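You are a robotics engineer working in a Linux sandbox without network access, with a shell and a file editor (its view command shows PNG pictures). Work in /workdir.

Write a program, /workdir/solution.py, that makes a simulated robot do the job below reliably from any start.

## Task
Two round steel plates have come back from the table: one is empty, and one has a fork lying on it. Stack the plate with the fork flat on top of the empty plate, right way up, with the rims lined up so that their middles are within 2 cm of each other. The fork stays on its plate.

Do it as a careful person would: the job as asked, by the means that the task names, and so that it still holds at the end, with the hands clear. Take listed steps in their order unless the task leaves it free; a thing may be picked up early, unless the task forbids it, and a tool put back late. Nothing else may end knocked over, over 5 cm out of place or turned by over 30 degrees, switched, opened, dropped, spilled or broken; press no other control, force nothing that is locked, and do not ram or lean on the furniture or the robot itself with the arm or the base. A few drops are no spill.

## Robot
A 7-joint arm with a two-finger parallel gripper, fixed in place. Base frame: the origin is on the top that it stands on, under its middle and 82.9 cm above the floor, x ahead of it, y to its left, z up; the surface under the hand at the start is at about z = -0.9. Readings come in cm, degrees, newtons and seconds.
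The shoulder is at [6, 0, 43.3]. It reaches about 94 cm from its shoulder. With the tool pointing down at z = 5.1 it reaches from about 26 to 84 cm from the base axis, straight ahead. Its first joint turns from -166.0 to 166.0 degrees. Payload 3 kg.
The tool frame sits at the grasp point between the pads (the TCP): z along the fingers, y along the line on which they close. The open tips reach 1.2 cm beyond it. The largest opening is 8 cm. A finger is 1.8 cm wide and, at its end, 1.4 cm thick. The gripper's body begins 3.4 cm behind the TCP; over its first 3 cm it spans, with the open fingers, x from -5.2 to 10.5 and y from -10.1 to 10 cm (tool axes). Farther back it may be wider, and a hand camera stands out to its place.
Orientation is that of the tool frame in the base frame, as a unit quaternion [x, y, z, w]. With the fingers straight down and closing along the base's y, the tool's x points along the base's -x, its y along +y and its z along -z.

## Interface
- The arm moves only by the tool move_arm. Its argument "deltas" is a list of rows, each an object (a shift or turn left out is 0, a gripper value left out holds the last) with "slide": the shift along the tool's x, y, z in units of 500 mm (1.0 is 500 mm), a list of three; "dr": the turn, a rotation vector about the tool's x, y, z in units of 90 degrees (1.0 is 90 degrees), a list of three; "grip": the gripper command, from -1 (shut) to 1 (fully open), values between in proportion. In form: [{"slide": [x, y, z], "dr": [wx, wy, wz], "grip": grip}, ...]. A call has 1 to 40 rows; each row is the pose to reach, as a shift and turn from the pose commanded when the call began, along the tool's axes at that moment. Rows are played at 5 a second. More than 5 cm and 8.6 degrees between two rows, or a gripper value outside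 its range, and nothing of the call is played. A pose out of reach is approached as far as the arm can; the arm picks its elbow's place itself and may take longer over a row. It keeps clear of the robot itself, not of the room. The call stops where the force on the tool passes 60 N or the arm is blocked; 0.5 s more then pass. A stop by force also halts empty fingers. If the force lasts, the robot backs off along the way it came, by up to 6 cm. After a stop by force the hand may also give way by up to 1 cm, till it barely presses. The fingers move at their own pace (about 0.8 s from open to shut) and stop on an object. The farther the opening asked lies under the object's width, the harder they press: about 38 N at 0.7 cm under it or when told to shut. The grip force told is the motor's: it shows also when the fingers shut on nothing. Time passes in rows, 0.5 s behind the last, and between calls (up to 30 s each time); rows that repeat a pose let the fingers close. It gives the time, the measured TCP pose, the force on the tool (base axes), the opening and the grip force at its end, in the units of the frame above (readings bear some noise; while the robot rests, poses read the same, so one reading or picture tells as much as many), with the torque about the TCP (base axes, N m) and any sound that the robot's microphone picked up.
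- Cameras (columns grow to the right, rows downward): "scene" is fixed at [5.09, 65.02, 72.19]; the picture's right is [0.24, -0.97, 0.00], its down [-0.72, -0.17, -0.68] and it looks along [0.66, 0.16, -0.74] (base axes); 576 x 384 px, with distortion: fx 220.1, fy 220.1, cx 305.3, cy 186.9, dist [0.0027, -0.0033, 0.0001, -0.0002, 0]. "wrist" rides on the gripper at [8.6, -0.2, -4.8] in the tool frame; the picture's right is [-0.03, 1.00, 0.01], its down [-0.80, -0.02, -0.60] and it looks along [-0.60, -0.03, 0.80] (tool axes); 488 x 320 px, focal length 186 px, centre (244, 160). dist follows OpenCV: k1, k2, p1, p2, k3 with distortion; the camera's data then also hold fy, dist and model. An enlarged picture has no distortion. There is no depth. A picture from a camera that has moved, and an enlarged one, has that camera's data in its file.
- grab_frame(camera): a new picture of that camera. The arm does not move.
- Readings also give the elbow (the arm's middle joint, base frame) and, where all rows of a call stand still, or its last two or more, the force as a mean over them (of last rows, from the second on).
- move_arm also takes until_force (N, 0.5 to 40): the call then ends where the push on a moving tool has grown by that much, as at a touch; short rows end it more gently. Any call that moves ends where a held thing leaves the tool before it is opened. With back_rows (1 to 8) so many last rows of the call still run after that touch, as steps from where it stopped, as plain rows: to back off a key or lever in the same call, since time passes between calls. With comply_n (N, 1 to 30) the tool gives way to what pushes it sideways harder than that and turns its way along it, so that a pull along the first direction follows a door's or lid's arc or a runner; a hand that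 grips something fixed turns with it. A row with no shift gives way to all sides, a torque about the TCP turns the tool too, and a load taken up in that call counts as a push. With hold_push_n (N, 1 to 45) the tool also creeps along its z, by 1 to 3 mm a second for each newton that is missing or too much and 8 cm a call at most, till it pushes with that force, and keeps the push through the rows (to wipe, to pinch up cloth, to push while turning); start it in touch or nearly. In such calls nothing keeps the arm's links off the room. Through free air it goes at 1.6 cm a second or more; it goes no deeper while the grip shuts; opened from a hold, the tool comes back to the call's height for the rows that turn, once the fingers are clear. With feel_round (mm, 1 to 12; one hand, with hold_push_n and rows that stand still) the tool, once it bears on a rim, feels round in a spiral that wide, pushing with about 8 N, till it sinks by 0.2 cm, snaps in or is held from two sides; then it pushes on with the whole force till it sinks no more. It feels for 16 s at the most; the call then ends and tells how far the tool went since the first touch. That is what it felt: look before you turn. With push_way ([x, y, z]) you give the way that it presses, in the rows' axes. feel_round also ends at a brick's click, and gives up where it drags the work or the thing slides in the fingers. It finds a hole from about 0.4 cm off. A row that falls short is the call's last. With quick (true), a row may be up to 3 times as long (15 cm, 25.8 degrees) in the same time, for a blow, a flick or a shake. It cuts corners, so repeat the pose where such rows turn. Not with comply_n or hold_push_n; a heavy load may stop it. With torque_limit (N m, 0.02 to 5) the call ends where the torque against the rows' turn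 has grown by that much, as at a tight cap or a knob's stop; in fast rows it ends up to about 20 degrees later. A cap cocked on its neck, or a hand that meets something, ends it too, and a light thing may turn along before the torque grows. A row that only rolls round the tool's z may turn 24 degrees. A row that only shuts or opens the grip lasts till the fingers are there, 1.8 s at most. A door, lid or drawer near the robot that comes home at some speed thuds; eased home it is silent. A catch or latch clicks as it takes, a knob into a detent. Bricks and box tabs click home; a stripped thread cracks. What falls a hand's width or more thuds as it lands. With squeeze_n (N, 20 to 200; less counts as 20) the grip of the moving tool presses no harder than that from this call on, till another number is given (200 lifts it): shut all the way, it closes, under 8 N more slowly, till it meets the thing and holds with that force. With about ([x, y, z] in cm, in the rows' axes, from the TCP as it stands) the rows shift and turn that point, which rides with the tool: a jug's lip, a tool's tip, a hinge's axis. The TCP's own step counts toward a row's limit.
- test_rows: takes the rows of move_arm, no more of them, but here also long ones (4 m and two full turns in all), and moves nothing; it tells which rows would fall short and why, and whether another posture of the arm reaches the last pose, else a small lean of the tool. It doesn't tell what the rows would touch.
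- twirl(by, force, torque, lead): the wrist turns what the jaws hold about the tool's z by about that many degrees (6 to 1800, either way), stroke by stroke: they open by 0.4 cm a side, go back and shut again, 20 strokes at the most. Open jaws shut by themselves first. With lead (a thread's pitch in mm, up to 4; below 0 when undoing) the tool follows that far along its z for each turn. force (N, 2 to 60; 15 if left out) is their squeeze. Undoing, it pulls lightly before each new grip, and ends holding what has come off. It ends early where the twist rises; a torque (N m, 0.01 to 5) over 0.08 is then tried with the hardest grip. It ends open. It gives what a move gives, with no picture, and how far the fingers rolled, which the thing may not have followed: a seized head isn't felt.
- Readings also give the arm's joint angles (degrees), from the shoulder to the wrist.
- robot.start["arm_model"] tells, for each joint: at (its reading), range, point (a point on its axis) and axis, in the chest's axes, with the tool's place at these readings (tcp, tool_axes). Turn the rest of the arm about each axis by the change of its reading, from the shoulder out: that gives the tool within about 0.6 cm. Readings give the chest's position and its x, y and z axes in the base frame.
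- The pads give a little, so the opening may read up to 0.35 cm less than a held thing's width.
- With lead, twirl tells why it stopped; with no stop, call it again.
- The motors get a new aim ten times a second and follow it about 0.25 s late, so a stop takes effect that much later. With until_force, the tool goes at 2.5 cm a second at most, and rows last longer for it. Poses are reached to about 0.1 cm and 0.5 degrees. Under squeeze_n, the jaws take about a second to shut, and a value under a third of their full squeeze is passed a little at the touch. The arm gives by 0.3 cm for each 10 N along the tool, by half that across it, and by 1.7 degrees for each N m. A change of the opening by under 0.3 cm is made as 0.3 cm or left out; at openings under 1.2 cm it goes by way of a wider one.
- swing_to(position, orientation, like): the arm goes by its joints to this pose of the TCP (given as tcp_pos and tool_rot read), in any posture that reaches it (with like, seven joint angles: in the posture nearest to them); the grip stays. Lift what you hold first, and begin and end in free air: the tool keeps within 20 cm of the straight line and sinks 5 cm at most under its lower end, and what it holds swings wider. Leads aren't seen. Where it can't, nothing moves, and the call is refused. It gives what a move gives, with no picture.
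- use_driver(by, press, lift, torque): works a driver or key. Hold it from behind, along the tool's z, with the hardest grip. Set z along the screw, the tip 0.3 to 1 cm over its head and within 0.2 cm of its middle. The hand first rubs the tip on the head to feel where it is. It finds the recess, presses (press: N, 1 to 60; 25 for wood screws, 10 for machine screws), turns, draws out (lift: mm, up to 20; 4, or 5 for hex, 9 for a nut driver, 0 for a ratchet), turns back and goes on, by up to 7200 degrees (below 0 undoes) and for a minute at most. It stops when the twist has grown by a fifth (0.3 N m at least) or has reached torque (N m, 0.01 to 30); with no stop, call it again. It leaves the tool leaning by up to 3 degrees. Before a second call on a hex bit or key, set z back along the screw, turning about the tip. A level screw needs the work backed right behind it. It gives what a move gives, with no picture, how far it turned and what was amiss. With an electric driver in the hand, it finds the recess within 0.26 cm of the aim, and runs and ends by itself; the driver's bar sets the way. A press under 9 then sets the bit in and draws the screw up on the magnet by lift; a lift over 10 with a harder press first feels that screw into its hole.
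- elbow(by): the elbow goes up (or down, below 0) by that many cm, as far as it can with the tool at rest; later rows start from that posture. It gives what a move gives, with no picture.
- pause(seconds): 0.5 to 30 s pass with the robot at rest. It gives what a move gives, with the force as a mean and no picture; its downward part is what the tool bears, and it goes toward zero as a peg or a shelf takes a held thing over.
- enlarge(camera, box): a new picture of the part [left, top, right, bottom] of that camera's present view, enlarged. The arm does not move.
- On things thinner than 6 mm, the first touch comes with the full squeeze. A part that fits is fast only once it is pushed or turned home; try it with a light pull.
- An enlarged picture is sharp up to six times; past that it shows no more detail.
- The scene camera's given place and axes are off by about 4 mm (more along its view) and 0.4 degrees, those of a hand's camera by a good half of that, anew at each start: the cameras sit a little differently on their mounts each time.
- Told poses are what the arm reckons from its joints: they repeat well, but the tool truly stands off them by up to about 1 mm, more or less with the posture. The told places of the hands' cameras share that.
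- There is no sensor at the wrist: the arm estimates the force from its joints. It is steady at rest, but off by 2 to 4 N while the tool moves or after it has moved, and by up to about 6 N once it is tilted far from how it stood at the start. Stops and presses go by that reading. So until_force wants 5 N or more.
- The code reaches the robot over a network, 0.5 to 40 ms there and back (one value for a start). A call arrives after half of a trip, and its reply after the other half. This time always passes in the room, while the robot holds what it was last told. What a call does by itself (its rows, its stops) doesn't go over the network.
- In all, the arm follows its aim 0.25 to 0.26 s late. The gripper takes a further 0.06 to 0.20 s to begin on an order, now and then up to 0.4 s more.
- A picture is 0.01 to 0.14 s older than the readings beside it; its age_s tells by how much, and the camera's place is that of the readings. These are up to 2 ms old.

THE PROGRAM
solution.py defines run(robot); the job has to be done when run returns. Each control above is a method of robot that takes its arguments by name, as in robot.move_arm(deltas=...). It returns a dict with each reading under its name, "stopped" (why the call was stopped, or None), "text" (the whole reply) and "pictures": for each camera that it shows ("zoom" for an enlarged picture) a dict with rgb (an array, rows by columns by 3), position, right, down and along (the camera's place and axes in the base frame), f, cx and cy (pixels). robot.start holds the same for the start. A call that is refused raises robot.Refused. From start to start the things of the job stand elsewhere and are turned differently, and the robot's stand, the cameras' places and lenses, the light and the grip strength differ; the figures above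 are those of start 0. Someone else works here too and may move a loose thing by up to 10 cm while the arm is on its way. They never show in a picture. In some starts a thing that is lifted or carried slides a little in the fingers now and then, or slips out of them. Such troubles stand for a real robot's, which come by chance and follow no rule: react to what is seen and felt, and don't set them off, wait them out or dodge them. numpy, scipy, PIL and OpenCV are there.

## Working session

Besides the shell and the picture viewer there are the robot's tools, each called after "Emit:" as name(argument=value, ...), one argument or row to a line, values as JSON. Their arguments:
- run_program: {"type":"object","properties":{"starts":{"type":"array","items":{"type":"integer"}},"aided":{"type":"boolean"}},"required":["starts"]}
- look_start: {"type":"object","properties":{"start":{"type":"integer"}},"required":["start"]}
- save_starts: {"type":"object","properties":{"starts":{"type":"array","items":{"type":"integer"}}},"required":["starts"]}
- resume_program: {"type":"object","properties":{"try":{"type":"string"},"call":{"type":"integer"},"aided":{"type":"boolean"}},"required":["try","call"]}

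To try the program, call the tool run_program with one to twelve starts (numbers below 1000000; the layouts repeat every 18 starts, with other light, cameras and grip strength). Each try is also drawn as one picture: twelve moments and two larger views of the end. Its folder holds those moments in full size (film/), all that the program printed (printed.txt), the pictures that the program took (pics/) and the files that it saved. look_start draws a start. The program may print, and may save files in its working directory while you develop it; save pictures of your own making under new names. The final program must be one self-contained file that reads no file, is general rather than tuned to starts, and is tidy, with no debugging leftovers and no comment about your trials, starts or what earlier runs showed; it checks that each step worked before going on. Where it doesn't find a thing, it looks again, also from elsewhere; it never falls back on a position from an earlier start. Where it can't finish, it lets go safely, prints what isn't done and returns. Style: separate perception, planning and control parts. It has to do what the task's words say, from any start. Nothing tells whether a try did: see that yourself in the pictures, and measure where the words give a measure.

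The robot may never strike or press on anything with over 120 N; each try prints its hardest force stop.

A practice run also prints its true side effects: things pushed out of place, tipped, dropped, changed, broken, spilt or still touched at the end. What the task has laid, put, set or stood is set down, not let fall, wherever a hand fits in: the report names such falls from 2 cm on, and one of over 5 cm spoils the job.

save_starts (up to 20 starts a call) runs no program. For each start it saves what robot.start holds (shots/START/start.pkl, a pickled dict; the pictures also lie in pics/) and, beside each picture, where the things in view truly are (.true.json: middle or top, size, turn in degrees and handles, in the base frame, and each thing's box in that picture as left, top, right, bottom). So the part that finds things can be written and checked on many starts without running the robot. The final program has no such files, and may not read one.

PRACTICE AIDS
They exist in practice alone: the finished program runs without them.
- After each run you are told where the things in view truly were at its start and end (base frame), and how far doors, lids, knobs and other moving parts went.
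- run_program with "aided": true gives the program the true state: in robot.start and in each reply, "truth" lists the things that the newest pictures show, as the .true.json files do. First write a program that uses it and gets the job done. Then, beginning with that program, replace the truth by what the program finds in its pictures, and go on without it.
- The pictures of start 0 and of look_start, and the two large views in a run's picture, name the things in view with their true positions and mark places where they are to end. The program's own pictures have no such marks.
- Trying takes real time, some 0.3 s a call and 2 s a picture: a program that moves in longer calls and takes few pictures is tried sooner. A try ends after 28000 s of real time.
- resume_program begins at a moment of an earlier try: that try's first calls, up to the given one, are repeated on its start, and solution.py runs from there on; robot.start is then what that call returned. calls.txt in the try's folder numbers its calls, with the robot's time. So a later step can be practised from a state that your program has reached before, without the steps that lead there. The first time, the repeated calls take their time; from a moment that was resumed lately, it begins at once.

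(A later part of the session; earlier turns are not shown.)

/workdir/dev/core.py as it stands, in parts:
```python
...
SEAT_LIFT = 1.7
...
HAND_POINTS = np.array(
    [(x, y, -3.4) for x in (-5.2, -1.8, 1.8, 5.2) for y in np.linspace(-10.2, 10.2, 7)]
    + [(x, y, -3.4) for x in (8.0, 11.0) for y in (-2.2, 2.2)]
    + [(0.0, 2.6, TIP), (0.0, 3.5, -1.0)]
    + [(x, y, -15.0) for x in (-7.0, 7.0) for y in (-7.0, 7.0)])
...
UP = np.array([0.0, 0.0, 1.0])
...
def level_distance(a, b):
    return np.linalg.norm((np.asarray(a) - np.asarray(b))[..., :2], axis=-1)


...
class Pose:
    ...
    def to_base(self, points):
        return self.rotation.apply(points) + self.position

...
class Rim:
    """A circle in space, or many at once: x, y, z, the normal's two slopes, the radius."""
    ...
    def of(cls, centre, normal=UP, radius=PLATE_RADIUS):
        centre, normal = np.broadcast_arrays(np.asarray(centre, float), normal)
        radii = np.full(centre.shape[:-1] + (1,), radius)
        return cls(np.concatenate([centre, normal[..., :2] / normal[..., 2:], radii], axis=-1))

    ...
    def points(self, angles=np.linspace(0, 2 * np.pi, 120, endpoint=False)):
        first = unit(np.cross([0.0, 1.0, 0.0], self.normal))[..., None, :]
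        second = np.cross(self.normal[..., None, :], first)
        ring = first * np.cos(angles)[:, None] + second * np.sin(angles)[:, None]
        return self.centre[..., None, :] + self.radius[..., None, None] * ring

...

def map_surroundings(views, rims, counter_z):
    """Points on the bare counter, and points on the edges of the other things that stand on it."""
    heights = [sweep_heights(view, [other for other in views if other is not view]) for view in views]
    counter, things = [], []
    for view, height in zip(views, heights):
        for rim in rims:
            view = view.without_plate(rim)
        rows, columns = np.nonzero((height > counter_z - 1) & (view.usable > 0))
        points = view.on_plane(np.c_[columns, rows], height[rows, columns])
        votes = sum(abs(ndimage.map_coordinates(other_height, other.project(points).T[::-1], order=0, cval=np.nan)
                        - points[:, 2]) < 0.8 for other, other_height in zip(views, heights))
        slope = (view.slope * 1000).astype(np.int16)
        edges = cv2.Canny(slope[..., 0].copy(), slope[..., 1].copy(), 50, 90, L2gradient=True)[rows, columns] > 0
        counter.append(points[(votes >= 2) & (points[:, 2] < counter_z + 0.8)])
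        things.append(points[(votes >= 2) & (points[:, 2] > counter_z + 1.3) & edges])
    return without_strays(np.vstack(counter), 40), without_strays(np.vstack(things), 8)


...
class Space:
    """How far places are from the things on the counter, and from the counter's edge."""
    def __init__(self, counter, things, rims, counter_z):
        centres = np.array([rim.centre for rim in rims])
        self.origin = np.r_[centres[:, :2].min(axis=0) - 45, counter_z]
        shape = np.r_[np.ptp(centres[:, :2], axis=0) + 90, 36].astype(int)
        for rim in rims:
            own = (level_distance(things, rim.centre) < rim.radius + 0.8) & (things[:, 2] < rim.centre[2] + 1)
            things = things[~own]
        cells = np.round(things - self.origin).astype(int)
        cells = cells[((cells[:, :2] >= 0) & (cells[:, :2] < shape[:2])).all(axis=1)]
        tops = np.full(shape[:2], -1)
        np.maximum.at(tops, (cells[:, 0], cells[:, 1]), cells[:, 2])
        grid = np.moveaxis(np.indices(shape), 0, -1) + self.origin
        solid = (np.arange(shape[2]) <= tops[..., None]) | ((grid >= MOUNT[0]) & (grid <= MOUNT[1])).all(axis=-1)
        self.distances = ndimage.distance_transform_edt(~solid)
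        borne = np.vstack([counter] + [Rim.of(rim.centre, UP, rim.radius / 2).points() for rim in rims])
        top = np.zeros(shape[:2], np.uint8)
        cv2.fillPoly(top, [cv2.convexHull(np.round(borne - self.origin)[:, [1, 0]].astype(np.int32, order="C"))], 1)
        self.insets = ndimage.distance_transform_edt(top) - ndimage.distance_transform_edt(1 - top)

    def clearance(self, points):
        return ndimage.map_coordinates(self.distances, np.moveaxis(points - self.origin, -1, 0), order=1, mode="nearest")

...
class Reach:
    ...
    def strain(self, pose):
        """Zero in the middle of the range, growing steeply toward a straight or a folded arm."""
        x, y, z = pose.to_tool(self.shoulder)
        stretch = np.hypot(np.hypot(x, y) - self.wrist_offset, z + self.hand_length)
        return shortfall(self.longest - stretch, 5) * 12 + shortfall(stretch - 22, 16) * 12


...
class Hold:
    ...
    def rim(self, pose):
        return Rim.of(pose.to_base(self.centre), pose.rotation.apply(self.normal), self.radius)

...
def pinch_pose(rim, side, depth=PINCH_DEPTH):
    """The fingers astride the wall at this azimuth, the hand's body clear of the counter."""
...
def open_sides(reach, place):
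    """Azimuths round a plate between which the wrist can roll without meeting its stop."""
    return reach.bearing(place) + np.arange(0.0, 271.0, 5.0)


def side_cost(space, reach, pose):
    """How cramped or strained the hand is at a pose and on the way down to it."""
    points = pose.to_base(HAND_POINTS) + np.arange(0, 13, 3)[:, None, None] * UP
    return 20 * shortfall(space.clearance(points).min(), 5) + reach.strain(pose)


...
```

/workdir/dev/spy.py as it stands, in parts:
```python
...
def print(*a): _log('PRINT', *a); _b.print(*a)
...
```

```bash
cd /workdir && sed -n 520,990p dev/core.py
```

```text
    def __init__(self, start):
        model = start["arm_model"]
        shoulder, elbow, wrist, flange = np.array(model["point"])[[1, 3, 5, 6]]
        axis = unit(model["axis"][6])
        self.shoulder = np.array(start["chest position"]) + shoulder @ np.array(start["chest axes"])
        self.longest = np.linalg.norm(elbow - shoulder) + np.linalg.norm(wrist - elbow)
        self.hand_length = abs((np.array(model["tcp"]) - wrist) @ axis)
        self.wrist_offset = np.linalg.norm(np.cross(flange - wrist, axis))

    def bearing(self, point):
        return azimuth_of(point - self.shoulder)

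    def strain(self, pose):
        """Zero in the middle of the range, growing steeply toward a straight or a folded arm."""
        x, y, z = pose.to_tool(self.shoulder)
        stretch = np.hypot(np.hypot(x, y) - self.wrist_offset, z + self.hand_length)
        return shortfall(self.longest - stretch, 5) * 12 + shortfall(stretch - 22, 16) * 12


def shortfall(values, wanted):
    """Zero for values that are large enough, one for zero, and more below it."""
    return np.maximum(1 - np.asarray(values) / wanted, 0) ** 2


class Hold:
    """How the plate sits in the hand."""

    def __init__(self, pose, rim):
        self.radius = rim.radius
        self.centre = pose.to_tool(rim.centre)
        self.normal = pose.rotation.inv().apply(rim.normal)
        levelled = turn_about(np.cross(rim.normal, UP), rim.tilt) * pose.rotation
        self.level_rotation = turn_about(UP, -azimuth_of(-levelled.apply(self.centre))) * levelled

    def rim(self, pose):
        return Rim.of(pose.to_base(self.centre), pose.rotation.apply(self.normal), self.radius)

    def pose(self, centre, side, dip=0.0):
        """The pose for the rim's middle here, the hand at azimuth side, the far edge down by dip."""
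        rotation = turn_about(UP, side) * turn_about([0, -1, 0], dip) * self.level_rotation
        return Pose(centre - rotation.apply(self.centre), rotation)


def look_pose(reach, bearing, out, aside, pitch):
    """The hand camera high over the counter, its axis about pitch ahead of straight down."""
    rotation = turn_about(UP, bearing) * turn_about([0, 1, 0], 213 - pitch)
    camera = np.r_[reach.shoulder[:2], 38] + heading(bearing) * out + heading(bearing + 90) * aside
    return Pose(camera - rotation.apply(CAMERA_ON_TOOL), rotation)


def survey_poses(reach, place):
    """Three poses from which the hand camera sees a plate and what is round it."""
    distance = level_distance(place, reach.shoulder)
    out = np.clip(distance - 16, 32, 58)
    pitch = np.degrees(np.arctan2(distance - out, 36)) + 8
    return [look_pose(reach, reach.bearing(place), out + ahead, aside, pitch)
            for ahead, aside in ((-3, -4), (3, 0), (-3, 5))]


def pinch_pose(rim, side, depth=PINCH_DEPTH):
    """The fingers astride the wall at this azimuth, the hand's body clear of the counter."""
    outward = unit(heading(side) - (heading(side) @ rim.normal) * rim.normal)
    lean = np.radians(min(LEAN, LEAN + 3 + np.degrees(np.arcsin(outward[2]))))
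    z = -rim.normal * np.cos(lean) - outward * np.sin(lean)
    y = outward * np.cos(lean) - rim.normal * np.sin(lean)
    position = rim.centre + outward * (rim.radius - PINCH_INSET) + z * depth
    return Pose(position, Rotation.from_matrix(np.c_[np.cross(y, z), y, z]))


def pinch_depth(rim, side, other):
    """How deep the fingers may go at this azimuth without catching the other plate."""
    x, y, z = pinch_pose(rim, side, 0).to_tool(other.points()).T
    under = (abs(x) < 1.5) & (y > -0.4) & (y < OPENING / 2 + 1.8)
    return min(PINCH_DEPTH, z[under].min(initial=np.inf) - TIP - 0.2)


def open_sides(reach, place):
    """Azimuths round a plate between which the wrist can roll without meeting its stop."""
    return reach.bearing(place) + np.arange(0.0, 271.0, 5.0)


def side_cost(space, reach, pose):
    """How cramped or strained the hand is at a pose and on the way down to it."""
    points = pose.to_base(HAND_POINTS) + np.arange(0, 13, 3)[:, None, None] * UP
    return 20 * shortfall(space.clearance(points).min(), 5) + reach.strain(pose)


def plan_sides(space, reach, plate, target):
    """Pairs of azimuths at which to take the plate and to set it down, the best first."""
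    picks, puts = open_sides(reach, plate.rim.centre), open_sides(reach, target.centre)
    seated = Rim.of(target.centre + SEAT_LIFT * UP, UP, plate.rim.radius)
    put_costs = np.array([side_cost(space, reach, pinch_pose(seated, side)) for side in puts])
    options = []
    for side in picks:
        depth = pinch_depth(plate.rim, side, target)
        pose = pinch_pose(plate.rim, side, depth)
        from_fork = level_distance(plate.fork.line, pose.to_base([0, -1.8, TIP])).min()
        cost = side_cost(space, reach, pose) + 15 * shortfall(from_fork - 2, 4) + 5 * (PINCH_DEPTH - depth)
        totals = put_costs + ((puts - side) / 90) ** 2
        if depth >= LEAST_DEPTH and max(cost, put_costs[totals.argmin()]) < 15:
            options.append((cost + totals.min(), side, puts[totals.argmin()]))
    return [(pick, put) for _, pick, put in sorted(options)]


def carry_height(centres, target, lift):
    """The carried rim's height: low over the counter, clear of the other plate when near it."""
    gap = level_distance(centres, target.centre) - 2 * target.radius
    return target.centre[2] + np.interp(gap, [5, 11], [max(lift, PASS_LIFT), lift])


def plan_route(space, hold, start, target, sides):
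    """Stations (rim's middle, hand's azimuth) of a smooth way to above the target.

    The way stays over the counter and goes round things rather than over them,
    so that a plate that slips has little way to fall.
    """
    span = level_distance(start, target.centre)
    pulls = np.vstack([heading(np.arange(0, 360, 30.0) + azimuth_of(target.centre - start)) * span * size
                       for size in (0.25, 0.5)])
    t = np.linspace(0, 1, 21)[:, None]
    routes = ((1 - t) ** 3 * start + 3 * t * (1 - t) ** 2 * (start + pulls[:, None, None])
              + 3 * t ** 2 * (1 - t) * (target.centre + pulls[None, :, None]) + t ** 3 * target.centre)
    routes = routes.reshape(-1, len(t), 3)
    steps = np.diff(routes[..., :2], axis=1)
    way_costs = (0.05 * np.linalg.norm(steps, axis=2).sum(axis=1) + 0.3 * (np.diff(steps, axis=1) ** 2).sum(axis=(1, 2))
                 + 10 * shortfall(space.inset(routes), 9).sum(axis=1))
    rim = Rim.of(np.zeros(3), UP, hold.radius)
    foot = rim.foot().points()[::4]
    plate = np.vstack([rim.points()[::4], foot, foot[::2] * [0.65, 0.65, 1], foot[::5] * [0.3, 0.3, 1]])
    options = []
    for lift in (LOW_LIFT, PASS_LIFT, 7.0, 12.0):
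        routes[..., 2] = np.maximum(carry_height(routes, target, lift), start[2])
        plate_gaps = space.clearance(routes[:, :, None] + plate).min(axis=2)
        for pace in (1.0, 0.6, 1.8):
            azimuths = sides[0] + (sides[1] - sides[0]) * t[:, 0] ** pace
            hands = np.array([hold.pose(np.zeros(3), side).to_base(HAND_POINTS) for side in azimuths])
            hand_gaps = space.clearance(routes[:, :, None] + hands).min(axis=2)
            costs = way_costs + 4 * (shortfall(plate_gaps, 4) + shortfall(hand_gaps, 4)).sum(axis=1)
            gaps = np.minimum(plate_gaps, hand_gaps)
            costs[gaps.min(axis=1) < min(1.2, gaps[0, 0] - 0.3, gaps[0, -1] - 0.3)] = np.inf
            if np.isfinite(costs.min()):
                options.append((costs.min() + 0.2 * abs(pace - 1), routes[costs.argmin()].copy(), azimuths))
        if options:
            _, centres, azimuths = min(options, key=lambda option: option[0])
            return list(zip(centres, azimuths))
    raise Setback("there is no clear way to the empty plate")


def seating_poses(hold, target, side):
    """Far edge into the lower plate first, so that the walls line up, then level and down."""
    steps = ((0.7, 1.7, 3.0), (0.7, 0.8, 3.0), (0.0, 0.55, 3.0), (-0.1, 0.35, 1.0), (0.0, 0.2, 0.0), (0.0, -1.2, 0.0))
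    return [hold.pose(target.centre + heading(side) * back + UP * (SEAT_LIFT + height), side, dip)
            for back, height, dip in steps]


def lies_on(upper, lower):
    return upper.centre[2] - lower.centre[2] > 0.5 and level_distance(upper.centre, lower.centre) < 2 * lower.radius


def is_stacked(upper, lower):
    return (lies_on(upper, lower) and upper.centre[2] - lower.centre[2] < PLATE_HEIGHT + 0.5
            and upper.tilt < FLAT_WITHIN and level_distance(upper.centre, lower.centre) < CENTRED_WITHIN)


# ----------------------------------------------------------------- control

class Arm:
    """The robot's moves and cameras, in poses of the base frame."""

    def __init__(self, robot):
        self.robot = robot
        self.state = robot.start

    @property
    def pose(self):
        return Pose(self.state["tcp_pos"], Rotation.from_quat(self.state["tool_rot"]))

    @property
    def grips_wall(self):
        return WALL_IN_GRIP[0] < self.state["opening"] < WALL_IN_GRIP[1]

    def look(self, camera="wrist"):
        view = View(self.robot.grab_frame(camera=camera)["pictures"][camera])
        return view.without_hand(self.pose, self.state["opening"]) if camera == "wrist" else view

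    def rows(self, poses):
        here = self.pose
        return [{"slide": (here.to_tool(pose.position) / 50).tolist(), "dr": (here.turn_to(pose) / 90).tolist()}
                for pose in poses]

    def can_reach(self, poses):
        return "every row is in reach" in self.robot.test_rows(deltas=self.rows(poses))["text"]

    def move(self, poses, step=4.0, turn=7.0, **options):
        """Go through the poses, easing in and out, by at most step and turn a row.

        Returns why the robot stopped on the way, or None.
        """
        poses = [self.pose] + list(poses)
        lengths = [max(np.linalg.norm(b.position - a.position) / step, np.linalg.norm(a.turn_to(b)) / turn, 1e-3)
                   for a, b in zip(poses, poses[1:])]
        marks = np.r_[0, np.cumsum(lengths)]
        count = int(np.ceil(marks[-1])) + 2
        speeds = np.minimum(np.minimum(np.arange(1, count + 1), np.arange(count, 0, -1)), 3)
        way = []
        for place in np.interp(np.cumsum(speeds) / speeds.sum() * marks[-1], marks, np.arange(len(poses))):
            k = min(int(place), len(poses) - 2)
            way.append(poses[k].toward(poses[k + 1], place - k))
        for first in range(0, len(way), 40):
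            self.state = self.robot.move_arm(deltas=self.rows(way[first:first + 40]), **options)
            if self.state["stopped"]:
                return self.state["stopped"]
        return None

    def go(self, poses, step=4.0, turn=7.0):
        """A move through free air, which has to arrive."""
        stopped = self.move(poses, step, turn)
        if stopped or np.linalg.norm(self.pose.position - poses[-1].position) > 1.5:
            raise Setback(f"the arm did not arrive ({stopped or 'out of reach'})")

    def feel(self, poses):
        """A slow move that ends at a touch; tells whether there was one."""
        return bool(self.move(poses, step=0.3, turn=1.0, until_force=TOUCH))

    def set_opening(self, width):
        self.state = self.robot.move_arm(deltas=[{"grip": width / 4 - 1}])


class Job:
    """The steps of the job, each of which checks what it did."""

    def __init__(self, robot):
        self.robot = robot
        self.arm = Arm(robot)
        self.reach = Reach(robot.start)
        self.plate = None       # the plate with the fork
        self.target = None      # the empty plate's rim
        self.space = None
        self.hold = None
        self.trail = []         # the stations that the held plate has passed

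    def run(self):
        for _ in range(ATTEMPTS):
            try:
                self.survey()
                if not is_stacked(self.plate.rim, self.target):
                    sides = self.pick()
                    self.carry(sides)
                    self.seat(sides[1])
                    self.inspect(sides[1])
                self.report()
                return
            except (Setback, self.robot.Refused) as setback:
                print(f"Setback: {setback}.")
                self.let_go()
        print("Not done: the plate with the fork is not stacked flat on the empty plate.")

    def report(self):
        apart = level_distance(self.plate.rim.centre, self.target.centre)
        print(f"The plates are stacked: middles {apart:.1f} cm apart, tilt {self.plate.rim.tilt:.1f} degrees.")
        if not shows_fork(self.plate):
            print("Not done: the fork is not seen on its plate.")

    def travel(self, pose):
        """Up, across above everything on the counter, and to the pose."""
        ends = (self.arm.pose, pose)
        self.arm.go([end.shifted(UP * max(TRAVEL_Z - end.position[2], 0)) for end in ends] + [pose])

    def locate(self):
        """Rough rims of both plates, looking from further places until two views agree on each."""
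        views = [self.arm.look("scene"), self.arm.look()]
        agreed, suggested = agreed_places(views)
        bearing = self.reach.bearing((agreed + suggested + [self.arm.pose.position])[0])
        for turn in (0, 22, -22, 44, -44, 66, -66):
            if len(agreed) >= 2:
                break
            self.travel(look_pose(self.reach, np.clip(bearing + turn, -60, 90), 28, 0, 25))
            views += [self.arm.look("scene"), self.arm.look()]
            agreed, _ = agreed_places(views)
        if len(agreed) < 2:
            raise Setback("two plates are not in sight")
        return [Rim.of(place) for place in agreed[:2]]

    def survey(self):
        """Measure both plates and map what stands round them."""
        self.arm.set_opening(8.0)
        if not (self.plate and self.look_over([self.plate.rim, self.target])) and not self.look_over(self.locate()):
            raise Setback("a plate with a fork and an empty plate are not both seen clearly")

    def look_over(self, expected):
        """Look down on each expected plate; tells whether both plates were made out."""
        plates, looks = [], []
        for aim in sorted(expected, key=lambda rim: -level_distance(rim.centre, self.reach.shoulder)):
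            views = []
            for pose in survey_poses(self.reach, aim.centre):
                self.travel(pose)
                views.append(self.arm.look())
            found = measure_plates(views, expected)
            looks.append((views, [plate.rim for plate in found]))
            close = [plate for plate in found if level_distance(plate.rim.centre, aim.centre) < 16]
            plates = [old for old in plates
                      if all(level_distance(old.rim.centre, new.rim.centre) > 3 for new in close)] + close
        plates.sort(key=lambda plate: -plate.fork.score)
        if len(plates) == 2 and shows_fork(plates[0]) and plates[0].fork.score > 1.5 * plates[1].fork.score:
            self.target = Rim.of(plates[1].rim.centre, UP, plates[1].rim.radius)
        elif not (len(plates) == 1 and self.target and lies_on(plates[0].rim, self.target)):
            return False
        self.plate = plates[0]
        counter_z = self.target.centre[2] - PLATE_HEIGHT
        counter, things = zip(*(map_surroundings(views, rims, counter_z) for views, rims in looks))
        self.space = Space(np.vstack(counter), np.vstack(things), [self.plate.rim, self.target], counter_z)
        return True

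    def choose_sides(self):
        rim = self.plate.rim
        for pick, put in plan_sides(self.space, self.reach, self.plate, self.target)[:15]:
            grasp = pinch_pose(rim, pick)
            seated = Hold(grasp, rim).pose(self.target.centre + SEAT_LIFT * UP, put)
            if self.arm.can_reach([grasp.shifted(25 * UP), grasp, seated.shifted(3 * UP), seated]):
                return pick, put
        raise Setback("the hand has no clear place within reach at the plates")

    def pick(self):
        """Come down on the wall, looking twice on the way, and pinch it."""
        sides = self.choose_sides()
        rim, views = self.plate.rim, []
        self.arm.set_opening(OPENING)
        self.travel(pinch_pose(rim, sides[0]).shifted(12 * UP))
        rim = self.look_again(views, rim)
        self.arm.go([pinch_pose(rim, sides[0]).backed(3.5)], step=3.0)
        rim = self.look_again(views, rim)
        grasp = pinch_pose(rim, sides[0], pinch_depth(rim, sides[0], self.target))
        for _ in range(2):
            touched = self.arm.feel([grasp])
            if self.arm.pose.to_tool(grasp.position)[2] < 0.5:
                break
        else:
            raise Setback("the fingers met something before they were astride the wall")
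        if touched:
            self.arm.go([self.arm.pose.backed(0.1)])
        self.arm.set_opening(0.0)
        if not self.arm.grips_wall:
            raise Setback("the fingers did not close on the plate's wall")
        self.plate = self.plate._replace(rim=rim)
        self.hold = Hold(self.arm.pose, rim)
        self.trail = []
        return sides

    def look_again(self, views, rim):
        """The rim refined by one more picture, which has to show it where it was."""
        views.append(self.arm.look())
        fit = search_near(views, rim, 0.3, 0.3, 0.7, 0.1)
        if judge_rim(views[-1:], fit.rim).score < 0.55 or np.linalg.norm(fit.rim.centre - rim.centre) > 1.5:
            raise Setback("the plate with the fork is no longer where it was")
        return fit.rim

    def check_hold(self):
        """Measure how the plate hangs in the fingers now; returns the picture."""
        view = self.arm.look()
        fit = measure_held(view, self.arm.pose, self.hold.radius)
        if fit.score < 0.55:
            raise Setback("the plate is not seen clearly in the hand")
        self.hold = Hold(self.arm.pose, fit.rim)
        return view

    def check_target(self):
        if has_moved(self.arm.look("scene").without_plate(self.hold.rim(self.arm.pose)), self.target):
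            raise Setback("the empty plate is no longer where it was")

    def bring(self, stations, step=2.0):
        """Move the held plate, level, through the stations."""
        poses = [self.hold.pose(centre, side) for centre, side in stations]
        stopped = self.arm.move(poses, step, turn=4.0)
        if not self.arm.grips_wall:
            raise Setback("the plate slipped out of the fingers")
        misses = [np.linalg.norm(pose.position - self.arm.pose.position) for pose in poses]
        self.trail += stations[:int(np.argmin(misses)) + 1]
        if stopped or misses[-1] > 1.0:
            raise Setback(f"the plate did not get where it was to go ({stopped or 'out of reach'})")

    def carry(self, sides):
        """Lift the plate and bring it over the empty one, looking again before the rims cross."""
        rim = self.plate.rim
        height = max(carry_height(rim.centre, self.target, LOW_LIFT), rim.points()[:, 2].max() + 1.5)
        self.bring([(np.r_[rim.centre[:2], height], sides[0])], step=0.7)
        self.check_hold()
        self.check_target()
        centre = self.hold.rim(self.arm.pose).centre
        twist = (azimuth_of(self.arm.pose.position - centre) - sides[0] + 180) % 360 - 180
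        route = plan_route(self.space, self.hold, centre, self.target, (sides[0] + twist, sides[1]))
        apart = [level_distance(place, self.target.centre) > 2 * self.target.radius + 1 for place, _ in route]
        crossing = apart.index(False)
        self.trail = []
        if crossing:
            self.bring(route[:crossing])
            self.check_hold()
        self.bring(route[crossing:])

    def seat(self, side):
        """Line the rims up by sight, lower the plate until it is borne, and open the fingers."""
        spread = 1.2
        for attempt in range(5):
            view = self.check_hold()
            held = self.hold.rim(self.arm.pose)
            fit = measure_lower([view], [held], self.target, spread)
            if fit.score < 0.6 or fit.seen < 0.08:
                raise Setback("the empty plate is not seen under the held one")
            self.target, spread = fit.rim, 0.3
            if attempt and level_distance(held.centre, self.target.centre) < 0.5 and held.tilt < 2:
                break
            self.bring([(self.target.centre + HOVER_LIFT * UP, side)], step=0.7)
        poses = seating_poses(self.hold, self.target, side)
        self.arm.move(poses[:-1], step=0.3, turn=1.0, until_force=2 * TOUCH)
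        if self.arm.grips_wall:
            self.arm.feel(poses[-1:])
        if not self.arm.grips_wall:
            raise Setback("the plate slipped out of the fingers")
        if self.hold.rim(self.arm.pose).centre[2] > self.target.centre[2] + PLATE_HEIGHT + 0.4:
            raise Setback("the plate was stopped above the empty one")
        self.release()

    def release(self):
        self.plate = self.plate._replace(rim=self.hold.rim(self.arm.pose))
        self.hold = None
        self.arm.set_opening(RELEASE_OPENING)
        self.arm.go([self.arm.pose.backed(4)], step=0.8)

    def inspect(self, side):
        """Draw the hand away and see that the plate lies flat and centred, with its fork."""
        views = [self.arm.look()]
        for shift in (12 * UP + 3 * heading(side + 90), 6 * UP + 4 * heading(side + 90)):
            self.arm.go([self.arm.pose.shifted(shift)])
            views.append(self.arm.look())
        seated = Rim.of(self.target.centre + SEAT_LIFT * UP, UP, self.plate.rim.radius)
        upper = search_near(views, seated, 0.5, 0.3, 3.5, 0.05)
        lower = measure_lower(views, [upper.rim] * len(views), self.target, 0.4)
        if upper.score < 0.6:
            raise Setback("the plate is not seen where it was set down")
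        if lower.score > 0.6 and lower.seen > 0.05:
            self.target = lower.rim
        self.plate = Plate(upper.rim, find_fork(views[1:], upper.rim))
        if not is_stacked(upper.rim, self.target) or not shows_fork(self.plate):
            raise Setback("the stack does not look right")

    def let_go(self):
        """Take a held plate back and set it down, then lift the open hand away."""
        if self.hold and self.arm.grips_wall and self.trail:
            self.arm.move([self.hold.pose(*station) for station in reversed(self.trail)], step=2.0, turn=4.0)
        if self.hold and self.arm.grips_wall:
            above_counter = self.hold.rim(self.arm.pose).centre[2] - self.target.centre[2]
            self.arm.feel([self.arm.pose.shifted(-(above_counter + 0.5) * UP)])
        if self.hold:
            centre = self.hold.rim(self.arm.pose).centre
            landed = Rim.of(np.r_[centre[:2], self.target.centre[2] + 0.8], UP, self.hold.radius)
            self.plate, self.hold = self.plate._replace(rim=landed), None
        if self.arm.state["opening"] < RELEASE_OPENING - 0.3:
            self.arm.set_opening(RELEASE_OPENING)
        if self.arm.pose.position[2] < TRAVEL_Z - 5:
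            self.arm.move([self.arm.pose.backed(4)], step=1.0)
            self.arm.move([self.arm.pose.shifted((TRAVEL_Z - self.arm.pose.position[2]) * UP)])


def run(robot):
    Job(robot).run()
```

```bash
cd /workdir && cat dev/spy.py && cat dev/t5.py
```

```text
# ======== practice wrapper
import pickle as _pk, builtins as _b, traceback as _tb, time as _time
np.set_printoptions(precision=2, suppress=True, linewidth=200)
_L = []; _P = []; _T = {}
def _log(*a): _L.append(' '.join(str(x) for x in a))
def print(*a): _log('PRINT', *a); _b.print(*a)
def _up(r):
    if 'truth' not in r: return
    pl = [t for t in r['truth'] if t['name'] == 'steel plate']
    if len(pl) == 2:
        if 'a' not in _T: pl.sort(key=lambda t: np.hypot(*t['centre'][:2]))
        else:
            d = lambda x, y: np.linalg.norm(np.subtract(x['centre'], y['centre']) * [1, 1, 4]) + abs((x['yaw'] - y['yaw'] + 180) % 360 - 180) / 5
            if d(pl[0], _T['b']) < d(pl[1], _T['b']): pl = pl[::-1]
        _T['a'], _T['b'] = pl
    elif len(pl) == 1 and 'a' in _T:
        x = pl[0]; b = _T['b']
        _T['b' if abs(x['centre'][2] - b['centre'][2]) < 0.15 and level_distance(x['centre'], b['centre']) < 12 else 'a'] = x
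    for t in r['truth']:
        if t['name'] == 'fork': _T['f'] = t
        elif t['name'] in ('small steel bowl', 'tea strainer', 'sponge', 'tea pan', 'dish cloth'):
            o = _T.get(t['name'])
            if o and level_distance(o['centre'], t['centre']) > 0.15: _log('MOVED', t['name'], o['centre'], t['centre'])
            _T[t['name']] = t
def _tr(): return ' | '.join('%s %s %d %d' % (k, _T[k]['centre'], _T[k]['yaw'], _T[k]['tilt']) for k in 'abf' if k in _T and 'yaw' in _T[k])
class _Spy:
    def __init__(s, r): s.r = r; s.start = r.start; s.Refused = r.Refused; s.st = r.start; _up(r.start); _log('start', _tr())
    def move_arm(s, **k):
        r = s.st = s.r.move_arm(**k); _up(r)
        _log('move n%d t%.1f' % (len(k['deltas']), r['time']), r['tcp_pos'], 'F', r['wrist_force'], 'op', r['opening'], 'J', np.round(r['joint angles']).astype(int), (r['stopped'] or '')[:70], '\n        ', _tr()); return r
    def test_rows(s, **k):
        r = s.r.test_rows(**k); _log('test', r['text'][:300]); return r
    def grab_frame(s, camera):
        r = s.r.grab_frame(camera=camera); _up(r)
        _P.append(dict(camera=camera, pic=dict(r['pictures'][camera]), state={k: v for k, v in s.st.items() if k not in ('pictures', 'truth')}, T=dict(_T), who=[f.name for f in _tb.extract_stack()[-5:-2]]))
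        _log('pic', len(_P) - 1, camera, _P[-1]['who']); return r
def _err(rim, k):
    if k not in _T: return '%s tilt %.1f r %.2f' % (rim.centre, rim.tilt, rim.radius)
    return 'err%s %s tilt %.1f/%d r %.2f' % (k, rim.centre - 1.2 * rim.normal - _T[k]['centre'], rim.tilt, _T[k]['tilt'], rim.radius)
def _nearest(rim): return min('ab', key=lambda k: np.linalg.norm(rim.centre - 1.2 * rim.normal - _T[k]['centre'])) if 'a' in _T else 'a'
def _wrap(name, show, owner=None):
    f = getattr(owner, name) if owner else globals()[name]
    def g(*a, **k):
        t = _time.process_time(); o = f(*a, **k); _log('##', name, '%.1fs' % (_time.process_time() - t), show(o, a)); return o
    if owner: setattr(owner, name, g)
    else: globals()[name] = g
_wrap('measure_held', lambda o, a: _err(o.rim, 'a') + ' q %.2f depth %.2f' % (o.score, (o.rim.centre - a[1].position) @ o.rim.normal))
_wrap('measure_lower', lambda o, a: _err(o.rim, 'b') + ' q %.2f seen %.2f' % (o.score, o.seen))
_wrap('measure_plates', lambda o, a: [_err(p.rim, _nearest(p.rim)) + ' fork %.2f' % p.fork.score for p in o])
_wrap('plan_sides', lambda o, a: np.array(o[:2]).ravel())
_wrap('plan_route', lambda o, a: np.array([np.r_[c, s] for c, s in o[::5]]).round(0).tolist())
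_wrap('look_again', lambda o, a: _err(o, 'a'), Job)
_wrap('report', lambda o, a: _err(a[0].plate.rim, 'a') + ' fork %.2f' % a[0].plate.fork.score, Job)
_run = run
def run(robot):
    try: _run(_Spy(robot))
    except Exception: _log(_tb.format_exc()); _b.print(_tb.format_exc()[-600:])
    if 'a' in _T:
        print('TRUE', np.subtract(_T['a']['centre'], _T['b']['centre']), 'tilt', _T['a']['tilt'], 'fork', np.subtract(_T['f']['centre'], _T['a']['centre']))
    open('log.txt', 'w').write('\n'.join(_L) + '\n')
    _pk.dump(dict(P=_P, start={k: v for k, v in robot.start.items() if k != 'pictures'}), open('data.pkl', 'wb'))
import sys,pickle,glob,time
sys.path.insert(0,'/workdir/dev')
from core import *
np.set_printoptions(precision=2,suppress=True,linewidth=200)
def load(f):
    r=pickle.load(open(f,'rb')); st=r['state']; pose=Pose(st['tcp_pos'],Rotation.from_quat(st['tool_rot']))
    v=View(r['pictures']['wrist']).without_hand(pose,st['opening']); v.pose=pose; v.r=r; return v
ims=[]
for d in sorted(glob.glob('runs/005*')):
    t0=time.time(); reach=Reach(pickle.load(open(f'shots/{d[-1]}/start.pkl','rb')))
    pl=[];C=[];T=[]
    for n,k in(('B','b'),('A','a')):
        vs=[load(f) for f in sorted(glob.glob(d+f'/p*_{n}.pkl'))]
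        ex=[Rim.of(np.array(vs[0].r[j]['centre'])+[.5,.5,1]) for j in 'ab']
        f=measure_plates(vs,ex); c=np.array(vs[0].r[k]['centre'])+[0,0,1.2]
        p=[p for p in f if level_distance(p.rim.centre,c)<16][0]; pl.append(p)
        print(n,len(f),p.rim.centre-c,'%.1f %.2f fork %.2f'%(p.rim.tilt,p.rim.radius,p.fork.score),end=' ')
        cz=pl[0].rim.centre[2]-PLATE_HEIGHT
        a,b=map_surroundings(vs,[p.rim for p in f],cz); C.append(a);T.append(b)
    C=np.vstack(C);T=np.vstack(T); sp=Space(C,T,[p.rim for p in pl],cz)
    sides=plan_sides(sp,reach,pl[1],pl[0].rim)[0]
    hold=Hold(pinch_pose(pl[1].rim,sides[0]),pl[1].rim)
    route=plan_route(sp,hold,pl[1].rim.centre+1.9*UP,pl[0].rim,sides)
    print(np.array(sides),route[0][0][2].round(1),'%.1f'%(time.time()-t0))
    im=np.zeros((400,440,3),'u1')
    def dot(P,col):
        u=((P[:,0]-0)*4).astype(int); v=((90-P[:,1])*4).astype(int); ok=(u>=0)&(u<440)&(v>=0)&(v<400); im[v[ok],u[ok]]=col
    dot(C,60);dot(T,(0,0,255));dot(pl[1].fork.line,255)
    for c,s in route[::4]: dot(Rim.of(c).points(),(0,255,0)); dot(hold.pose(c,s).to_base(HAND_POINTS),(0,255,255))
    ims.append(im)
cv2.imwrite('plan0.png',np.vstack([np.hstack(ims[:3]),np.hstack(ims[3:])]))
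```

```bash
cd /workdir && python3 - <<'E'
import re
s=open('dev/core.py').read()
s=s.replace("""            own = (level_distance(things, rim.centre) < rim.radius + 0.8) & (things[:, 2] < rim.centre[2] + 1)
""","""            own = (level_distance(things, rim.centre) < rim.radius + 1.8) & (things[:, 2] < rim.centre[2] + 0.9)
""")
s=s.replace('''def map_surroundings(views, rims, counter_z):
    """Points on the bare counter, and points on the edges of the other things that stand on it."""''','''def map_surroundings(views, place, rims, counter_z):
    """Points on the bare counter round a place, and on the edges of the things there other than the plates."""''')
s=s.replace('''        counter.append(points[(votes >= 2) & (points[:, 2] < counter_z + 0.8)])
        things.append(points[(votes >= 2) & (points[:, 2] > counter_z + 1.3) & edges])
''','''        sure = (votes >= 2) & (level_distance(points, place) < 42)
        counter.append(points[sure & (points[:, 2] < counter_z + 0.8)])
        things.append(points[sure & (points[:, 2] > counter_z + 1.3) & edges])
''')
s=s.replace("looks.append((views, [plate.rim for plate in found]))","looks.append((views, aim.centre, [plate.rim for plate in found]))")
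s=s.replace("""        counter, things = zip(*(map_surroundings(views, rims, counter_z) for views, rims in looks))
        self.space = Space(np.vstack(counter), np.vstack(things), [self.plate.rim, self.target], counter_z)
""","""        rims = [self.plate.rim, self.target]
        counter, things = zip(*(map_surroundings(views, place, rims + seen, counter_z) for views, place, seen in looks))
        self.space = Space(np.vstack(counter), np.vstack(things), rims, counter_z)
""")
open('dev/core.py','w').write(s)
t=open('dev/t5.py').read()
t=t.replace("map_surroundings(vs,[p.rim for p in f],cz)","map_surroundings(vs,c,[p.rim for p in f]+[Rim.of(np.array(vs[0].r[j]['centre'])+[0,0,1.2]) for j in 'ab'],cz)")
open('dev/t5.py','w').write(t)
E
python3 dev/t5.py
```

```text
B 1 [ 0.17 -0.06 -0.27] 0.1 12.67 fork 0.02 A 2 [ 0.08 -0.17  0.1 ] 0.4 12.56 fork 0.94 [178.4  267.62] 3.5 5.5
B 1 [-0.    0.13 -0.36] 0.4 12.61 fork 0.05 A 2 [-0.18  0.01 -0.05] 0.1 12.52 fork 0.79 [152.69 152.97] 6.3 6.3
B 1 [-0.16  0.1  -0.16] 0.3 12.46 fork 0.03 A 2 [-0.06 -0.05 -0.05] 0.5 12.43 fork 0.84 [147.73 148.72] 3.6 6.2
B 2 [-0.3   0.06 -0.05] 0.2 12.60 fork 0.03 A 2 [-0.23  0.02  0.  ] 0.3 12.62 fork 0.89 [158.34 160.8 ] 4.5 6.5
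B 1 [-0.14  0.15 -0.16] 0.1 12.61 fork 0.03 A 2 [-0.14 -0.02  0.14] 0.9 12.53 fork 0.86 [117.45 124.51] 4.1 6.1
B 1 [-0.16 -0.08 -0.34] 0.0 12.63 fork 0.05 A 2 [-0.17 -0.15 -0.32] 0.2 12.63 fork 0.74 [130.78 131.58] 3.3 5.2
```

View /workdir/plan0.png

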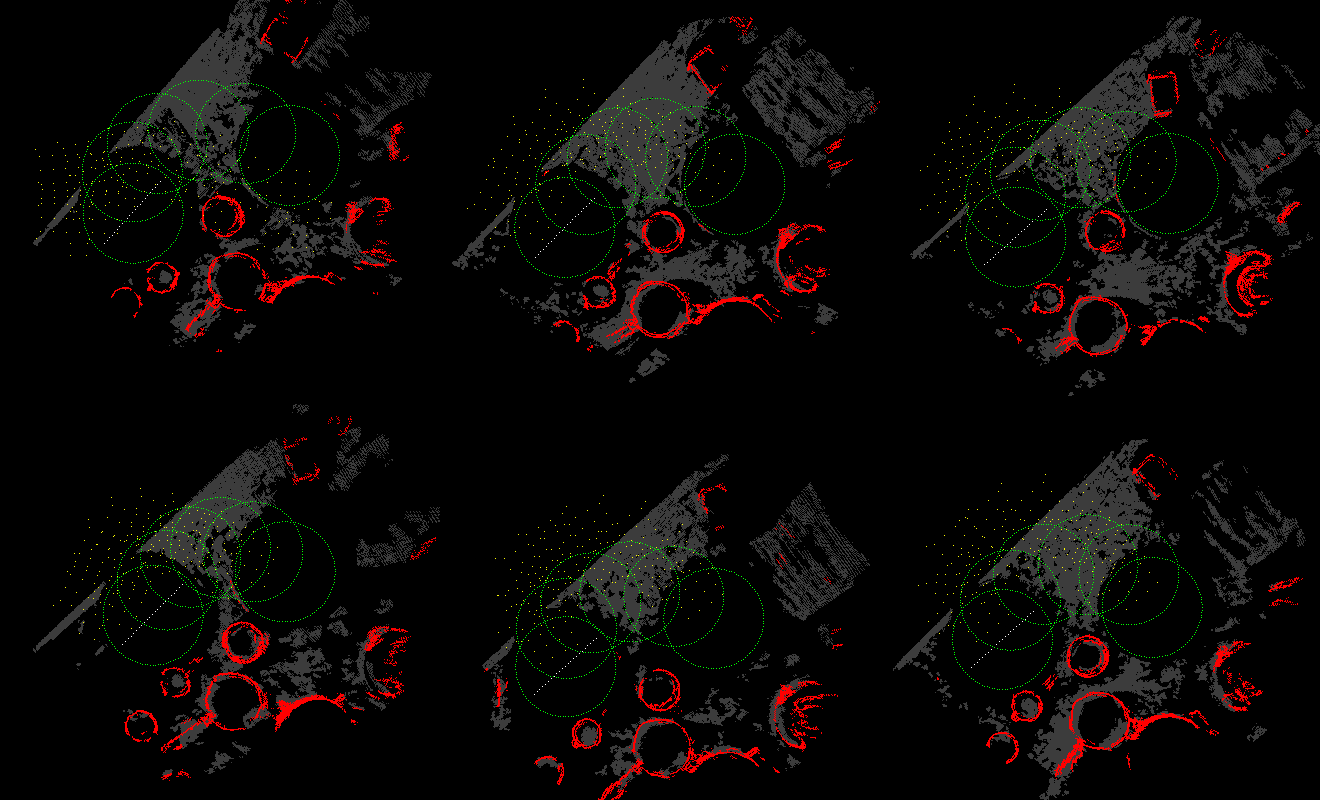

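```bash
cd /workdir && sed -e "s#runs/005\*#runs/005_start[01]#" -e "/^cv2.imwrite/d" dev/t5.py > /tmp/t6.py && cat >> /tmp/t6.py <<'E'
    tg=pl[0].rim; seated=Rim.of(tg.centre+SEAT_LIFT*UP)
    for s in open_sides(reach,tg.centre)[::4]:
        p=pinch_pose(seated,s); pts=p.to_base(HAND_POINTS); cl=sp.clearance(pts)
        print('%.0f cost %.1f strain %.1f clr %.1f'%(s,side_cost(sp,reach,p),reach.strain(p),cl.min()),pts[cl.argmin()])
    for rim in (tg,pl[1].rim):
        dd=level_distance(T,rim.centre); m=(dd<15.5)&~((dd<rim.radius+1.8)&(T[:,2]<rim.centre[2]+.9))
        print(rim.centre,m.sum()); print(np.c_[T[m],dd[m]][::max(1,m.sum()//12)])
E
python3 /tmp/t6.py
```

```text
B 1 [ 0.17 -0.06 -0.27] 0.1 12.67 fork 0.02 A 2 [ 0.08 -0.17  0.1 ] 0.4 12.56 fork 0.94 [178.4  267.62] 3.5 6.0
38 cost 428.5 strain 417.5 clr 1.3 [83.56 59.77  0.49]
58 cost 400.9 strain 391.1 clr 1.5 [79.93 63.07  0.49]
78 cost 329.9 strain 319.2 clr 1.3 [72.19 74.57  2.22]
98 cost 231.0 strain 220.9 clr 1.5 [74.49 74.47  2.22]
118 cost 122.0 strain 122.0 clr 5.2 [66.38 73.79  2.22]
138 cost 46.4 strain 46.4 clr 9.9 [56.68 50.56  6.46]
158 cost 7.1 strain 7.1 clr 5.3 [57.83 45.23  6.46]
178 cost 11.7 strain 0.0 clr 1.2 [56.59 40.79  4.95]
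198 cost 20.0 strain 0.0 clr 0.0 [52.17 39.27  2.22]
218 cost 20.0 strain 0.0 clr 0.0 [55.7  40.57  3.38]
238 cost 19.8 strain 0.0 clr 0.0 [60.32 35.51  3.38]
258 cost 4.7 strain 0.0 clr 2.6 [63.07 33.06  3.38]
278 cost 20.0 strain 7.1 clr 1.0 [85.3  37.41  4.95]
298 cost 63.2 strain 46.4 clr 0.4 [87.56 33.31  2.22]
[72.37 51.14  1.23] 6
[[84.09 61.25  0.57 15.48]
 [83.54 61.46  0.41 15.22]
 [83.38 61.7   0.41 15.25]
 [84.86 60.02  0.46 15.33]
 [84.68 60.27  0.46 15.33]
 [84.49 60.53  0.46 15.33]]
[33.28 36.73  1.6 ] 64
[[36.98 22.08  2.95 15.11]
 [37.45 22.81  2.95 14.53]
 [37.82 23.19  2.95 14.28]
 [40.73 24.29  2.21 14.5 ]
 [36.93 22.56  3.58 14.63]
 [38.19 22.61  2.12 14.95]
 [38.02 23.43  2.86 14.12]
 [41.5  24.03  2.12 15.13]
 [41.77 24.25  2.12 15.09]
 [37.42 22.45  2.83 14.87]
 [37.72 23.13  2.83 14.31]
 [38.32 23.82  2.83 13.85]
 [39.39 24.18  2.83 13.95]]
B 1 [-0.    0.13 -0.36] 0.4 12.61 fork 0.05 A 2 [-0.18  0.01 -0.05] 0.1 12.52 fork 0.79 [152.69 152.97] 6.3 6.6
33 cost 347.4 strain 333.9 clr 0.9 [95.69 52.    2.83]
53 cost 310.5 strain 310.5 clr 7.6 [91.61 59.04  2.83]
73 cost 247.2 strain 247.2 clr 5.7 [75.42 67.29  2.83]
93 cost 175.4 strain 162.2 clr 0.9 [67.32 66.47  2.83]
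113 cost 89.2 strain 79.8 clr 1.6 [66.44 65.66  2.83]
133 cost 22.1 strain 22.1 clr 5.2 [61.93 64.19  2.83]
153 cost 2.1 strain 0.3 clr 3.5 [58.73 39.22  7.07]
173 cost 10.0 strain 0.0 clr 1.5 [57.51 37.86  5.56]
193 cost 17.1 strain 0.0 clr 0.4 [52.61 33.73  2.83]
213 cost 20.0 strain 0.0 clr 0.0 [57.36 27.13  2.83]
233 cost 18.5 strain 0.0 clr 0.2 [60.43 29.33  3.99]
253 cost 2.9 strain 0.0 clr 3.1 [73.42 19.12 14.82]
273 cost 20.3 strain 0.3 clr 0.0 [85.48 29.19  5.56]
293 cost 42.1 strain 22.1 clr 0.0 [84.91 30.81  5.15]
[73.7  43.93  1.84] 0
[]
[31.22 33.11  2.15] 102
[[36.84 19.55  3.24 14.67]
 [38.27 20.62  3.24 14.34]
 [39.73 20.78  3.24 14.97]
 [42.76 22.93  2.5  15.38]
 [27.04 47.03  0.91 14.54]
 [37.67 20.37  3.79 14.28]
 [39.02 20.84  3.07 14.54]
 [40.43 20.67  3.07 15.47]
 [43.04 23.39  2.33 15.3 ]
 [26.6  46.79  0.74 14.45]
 [37.82 19.98  3.82 14.69]
 [38.93 20.51  3.1  14.76]
 [39.71 20.69  3.1  15.04]]
```

```bash
cd /workdir && python3 - <<'E'
s=open('dev/core.py').read()
s=s.replace("totals = put_costs + ((puts - side) / 90) ** 2","totals = put_costs + ((puts - side) / 45) ** 2")
s=s.replace("(points[:, 2] > counter_z + 1.3) & edges","(points[:, 2] > counter_z + 1.7) & edges")
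open('dev/core.py','w').write(s)
E
python3 dev/t5.py; cat dev/core.py dev/spy.py > solution.py
```

```text
B 1 [ 0.17 -0.06 -0.27] 0.1 12.67 fork 0.02 A 2 [ 0.08 -0.17  0.1 ] 0.4 12.56 fork 0.94 [163.4  162.62] 3.5 6.0
B 1 [-0.    0.13 -0.36] 0.4 12.61 fork 0.05 A 2 [-0.18  0.01 -0.05] 0.1 12.52 fork 0.79 [152.69 152.97] 4.1 6.9
B 1 [-0.16  0.1  -0.16] 0.3 12.46 fork 0.03 A 2 [-0.06 -0.05 -0.05] 0.5 12.43 fork 0.84 [147.73 148.72] 3.6 7.2
B 2 [-0.3   0.06 -0.05] 0.2 12.60 fork 0.03 A 2 [-0.23  0.02  0.  ] 0.3 12.62 fork 0.89 [158.34 160.8 ] 4.5 6.8
B 1 [-0.14  0.15 -0.16] 0.1 12.61 fork 0.03 A 2 [-0.14 -0.02  0.14] 0.9 12.53 fork 0.86 [117.45 124.51] 4.1 6.5
B 1 [-0.16 -0.08 -0.34] 0.0 12.63 fork 0.05 A 2 [-0.17 -0.15 -0.32] 0.2 12.63 fork 0.74 [130.78 131.58] 3.3 5.6
```

Emit:
run_program(
  starts=[0,3],
  aided=true,
)

```text
start 0: the program ran to its end; ended at 51 s after 41 calls; force stops 0; side effects: none; picture: runs/006_start0/film.png
truly, at the start (base frame, cm): steel plate middle [33.2, 36.9, 0.3], turned -131.0 degrees; steel plate middle [72.2, 51.2, 0.3], turned -63.0 degrees; fork middle [33.2, 36.9, 0.6], turned -131.0 degrees; tea strainer middle [43.4, 24.2, 1.5], turned -131.0 degrees; steel tumbler middle [31.3, 14.3, 3.7], turned -121.0 degrees; small steel bowl middle [55.5, 36.0, 1.1], turned -117.0 degrees; tea pan middle [53.7, 14.7, 4.0], turned -134.0 degrees; steel tumbler middle [30.5, -0.3, 3.7], turned -119.0 degrees; rice cooker heat dial middle [68.8, 18.1, 4.3], turned to 210.0 degrees (shut 210.0, open 0.0); top left drawer unit drawer middle [55.5, 44.0, -13.8], slid to 0.0 (shut 0.0, open 47.5)
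truly, at the end (base frame, cm): steel plate middle [71.7, 51.4, 2.0], turned -132.0 degrees; steel plate middle [71.7, 51.3, 0.3], turned -63.0 degrees; fork middle [71.8, 51.4, 2.3], turned -131.0 degrees; small steel bowl middle [55.5, 36.0, 1.1], turned -117.0 degrees; blender speed dial middle [88.2, 38.3, 7.6], turned to 0.0 degrees (shut 0.0, open 120.0); tea pan middle [53.7, 14.7, 4.0], turned -134.0 degrees; rice cooker heat dial middle [68.8, 18.1, 4.3], turned to 210.0 degrees (shut 210.0, open 0.0); top left drawer unit drawer middle [55.5, 44.0, -13.8], slid to 0.0 (shut 0.0, open 47.5); tea strainer middle [43.4, 24.2, 1.5], turned -131.0 degrees; blender jug middle [93.6, 30.4, 24.4], turned -131.0 degrees; sponge middle [71.0, 80.1, 0.7]; blender lid middle [95.2, 32.3, 35.3], turned -131.0 degrees; rice cooker lid middle [77.2, 10.9, 16.8], turned -131.0 degrees; kitchen spray bottle trigger middle [100.0, 58.3, 17.1], turned to -0.0 degrees (shut 0.0, open 20.0)
truly, parts that move: rice cooker heat dial turns from 210 (shut) to 0 (open) degrees: 210 at the start, 210 to 210 on the way, 210 at the end; top left drawer unit drawer slides from 0 (shut) to 475 (open) mm: 0 at the start, 0 to 0 on the way, 0 at the end; blender speed dial turns from 0 (shut) to 120 (open) degrees: 0 at the start, 0 to 0 on the way, 0 at the end; second left drawer unit drawer slides from 0 (shut) to 475 (open) mm: 0 at the start, 0 to 0 on the way, 0 at the end; top sink unit drawer slides from 0 (shut) to 475 (open) mm: 0 at the start, 0 to 0 on the way, 0 at the end; kitchen spray bottle trigger turns from 0 (shut) to 20 (open) degrees: -0 at the start, -0 to -0 on the way, -0 at the end
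The plates are stacked: middles 0.0 cm apart, tilt 0.8 degrees.
TRUE [0.  0.1 1.7] tilt 1 fork [0.1 0.  0.3]

start 3: the program ran to its end; ended at 52 s after 41 calls; force stops 0; side effects: none; picture: runs/006_start3/film.png
truly, at the start (base frame, cm): steel plate middle [38.5, 36.2, 0.8], turned -137.0 degrees; steel plate middle [71.6, 47.0, 0.8], turned -42.0 degrees; rice tin lid middle [60.4, -6.7, 9.1], turned -171.0 degrees; steel tumbler middle [35.6, 8.4, 4.2], turned -137.0 degrees; tea pan middle [52.3, 10.6, 4.5], turned -144.0 degrees; rice tin middle [60.4, -6.7, 4.6], turned -171.0 degrees; steel tumbler middle [31.3, -1.1, 4.2], turned -117.0 degrees; lump of jaggery middle [47.1, -8.4, 1.3], turned -151.0 degrees; lump of jaggery middle [43.4, -7.8, 1.3], turned -139.0 degrees; tea strainer middle [47.2, 22.5, 1.8], turned -137.0 degrees; jaggery bowl middle [45.0, -10.0, 1.3], turned -165.0 degrees; lump of jaggery middle [42.8, -11.5, 1.4], turned -152.0 degrees; lump of jaggery middle [46.7, -12.1, 1.1], turned -153.0 degrees; rice cooker lid middle [79.2, 5.4, 17.3], turned -137.0 degrees; rice cooker heat dial middle [71.8, 13.5, 4.8], turned to 210.0 degrees (shut 210.0, open 0.0); red gas valve middle [54.2, -29.4, 19.4], turned to 0.0 degrees (shut 90.0, open 0.0)
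truly, at the end (base frame, cm): steel plate middle [71.6, 47.1, 2.5], turned -135.0 degrees; steel plate middle [71.7, 47.1, 0.8], turned -42.0 degrees; fork middle [71.7, 47.1, 2.7], turned -135.0 degrees; small steel bowl middle [61.0, 29.4, 1.6], turned -153.0 degrees; tea strainer middle [47.2, 22.5, 1.8], turned -137.0 degrees; tea pan middle [52.3, 10.6, 4.5], turned -144.0 degrees; top left drawer unit drawer middle [61.5, 40.7, -13.3], slid to 0.0 (shut 0.0, open 47.5); rice cooker heat dial middle [71.8, 13.5, 4.8], turned to 210.0 degrees (shut 210.0, open 0.0); blender speed dial middle [93.3, 31.4, 8.0], turned to 0.0 degrees (shut 0.0, open 120.0); sponge middle [75.1, 75.0, 1.2]
truly, parts that move: rice cooker heat dial turns from 210 (shut) to 0 (open) degrees: 210 at the start, 210 to 210 on the way, 210 at the end; red gas valve turns from 90 (shut) to 0 (open) degrees: 0 at the start, 0 to 0 on the way, 0 at the end; blender speed dial turns from 0 (shut) to 120 (open) degrees: 0 at the start, 0 to 0 on the way, 0 at the end; top left drawer unit drawer slides from 0 (shut) to 475 (open) mm: 0 at the start, 0 to 0 on the way, 0 at the end; second left drawer unit drawer slides from 0 (shut) to 475 (open) mm: 0 at the start, 0 to 0 on the way, 0 at the end
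The plates are stacked: middles 0.0 cm apart, tilt 0.4 degrees.
TRUE [-0.1  0.   1.7] tilt 0 fork [0.1 0.  0.2]
```

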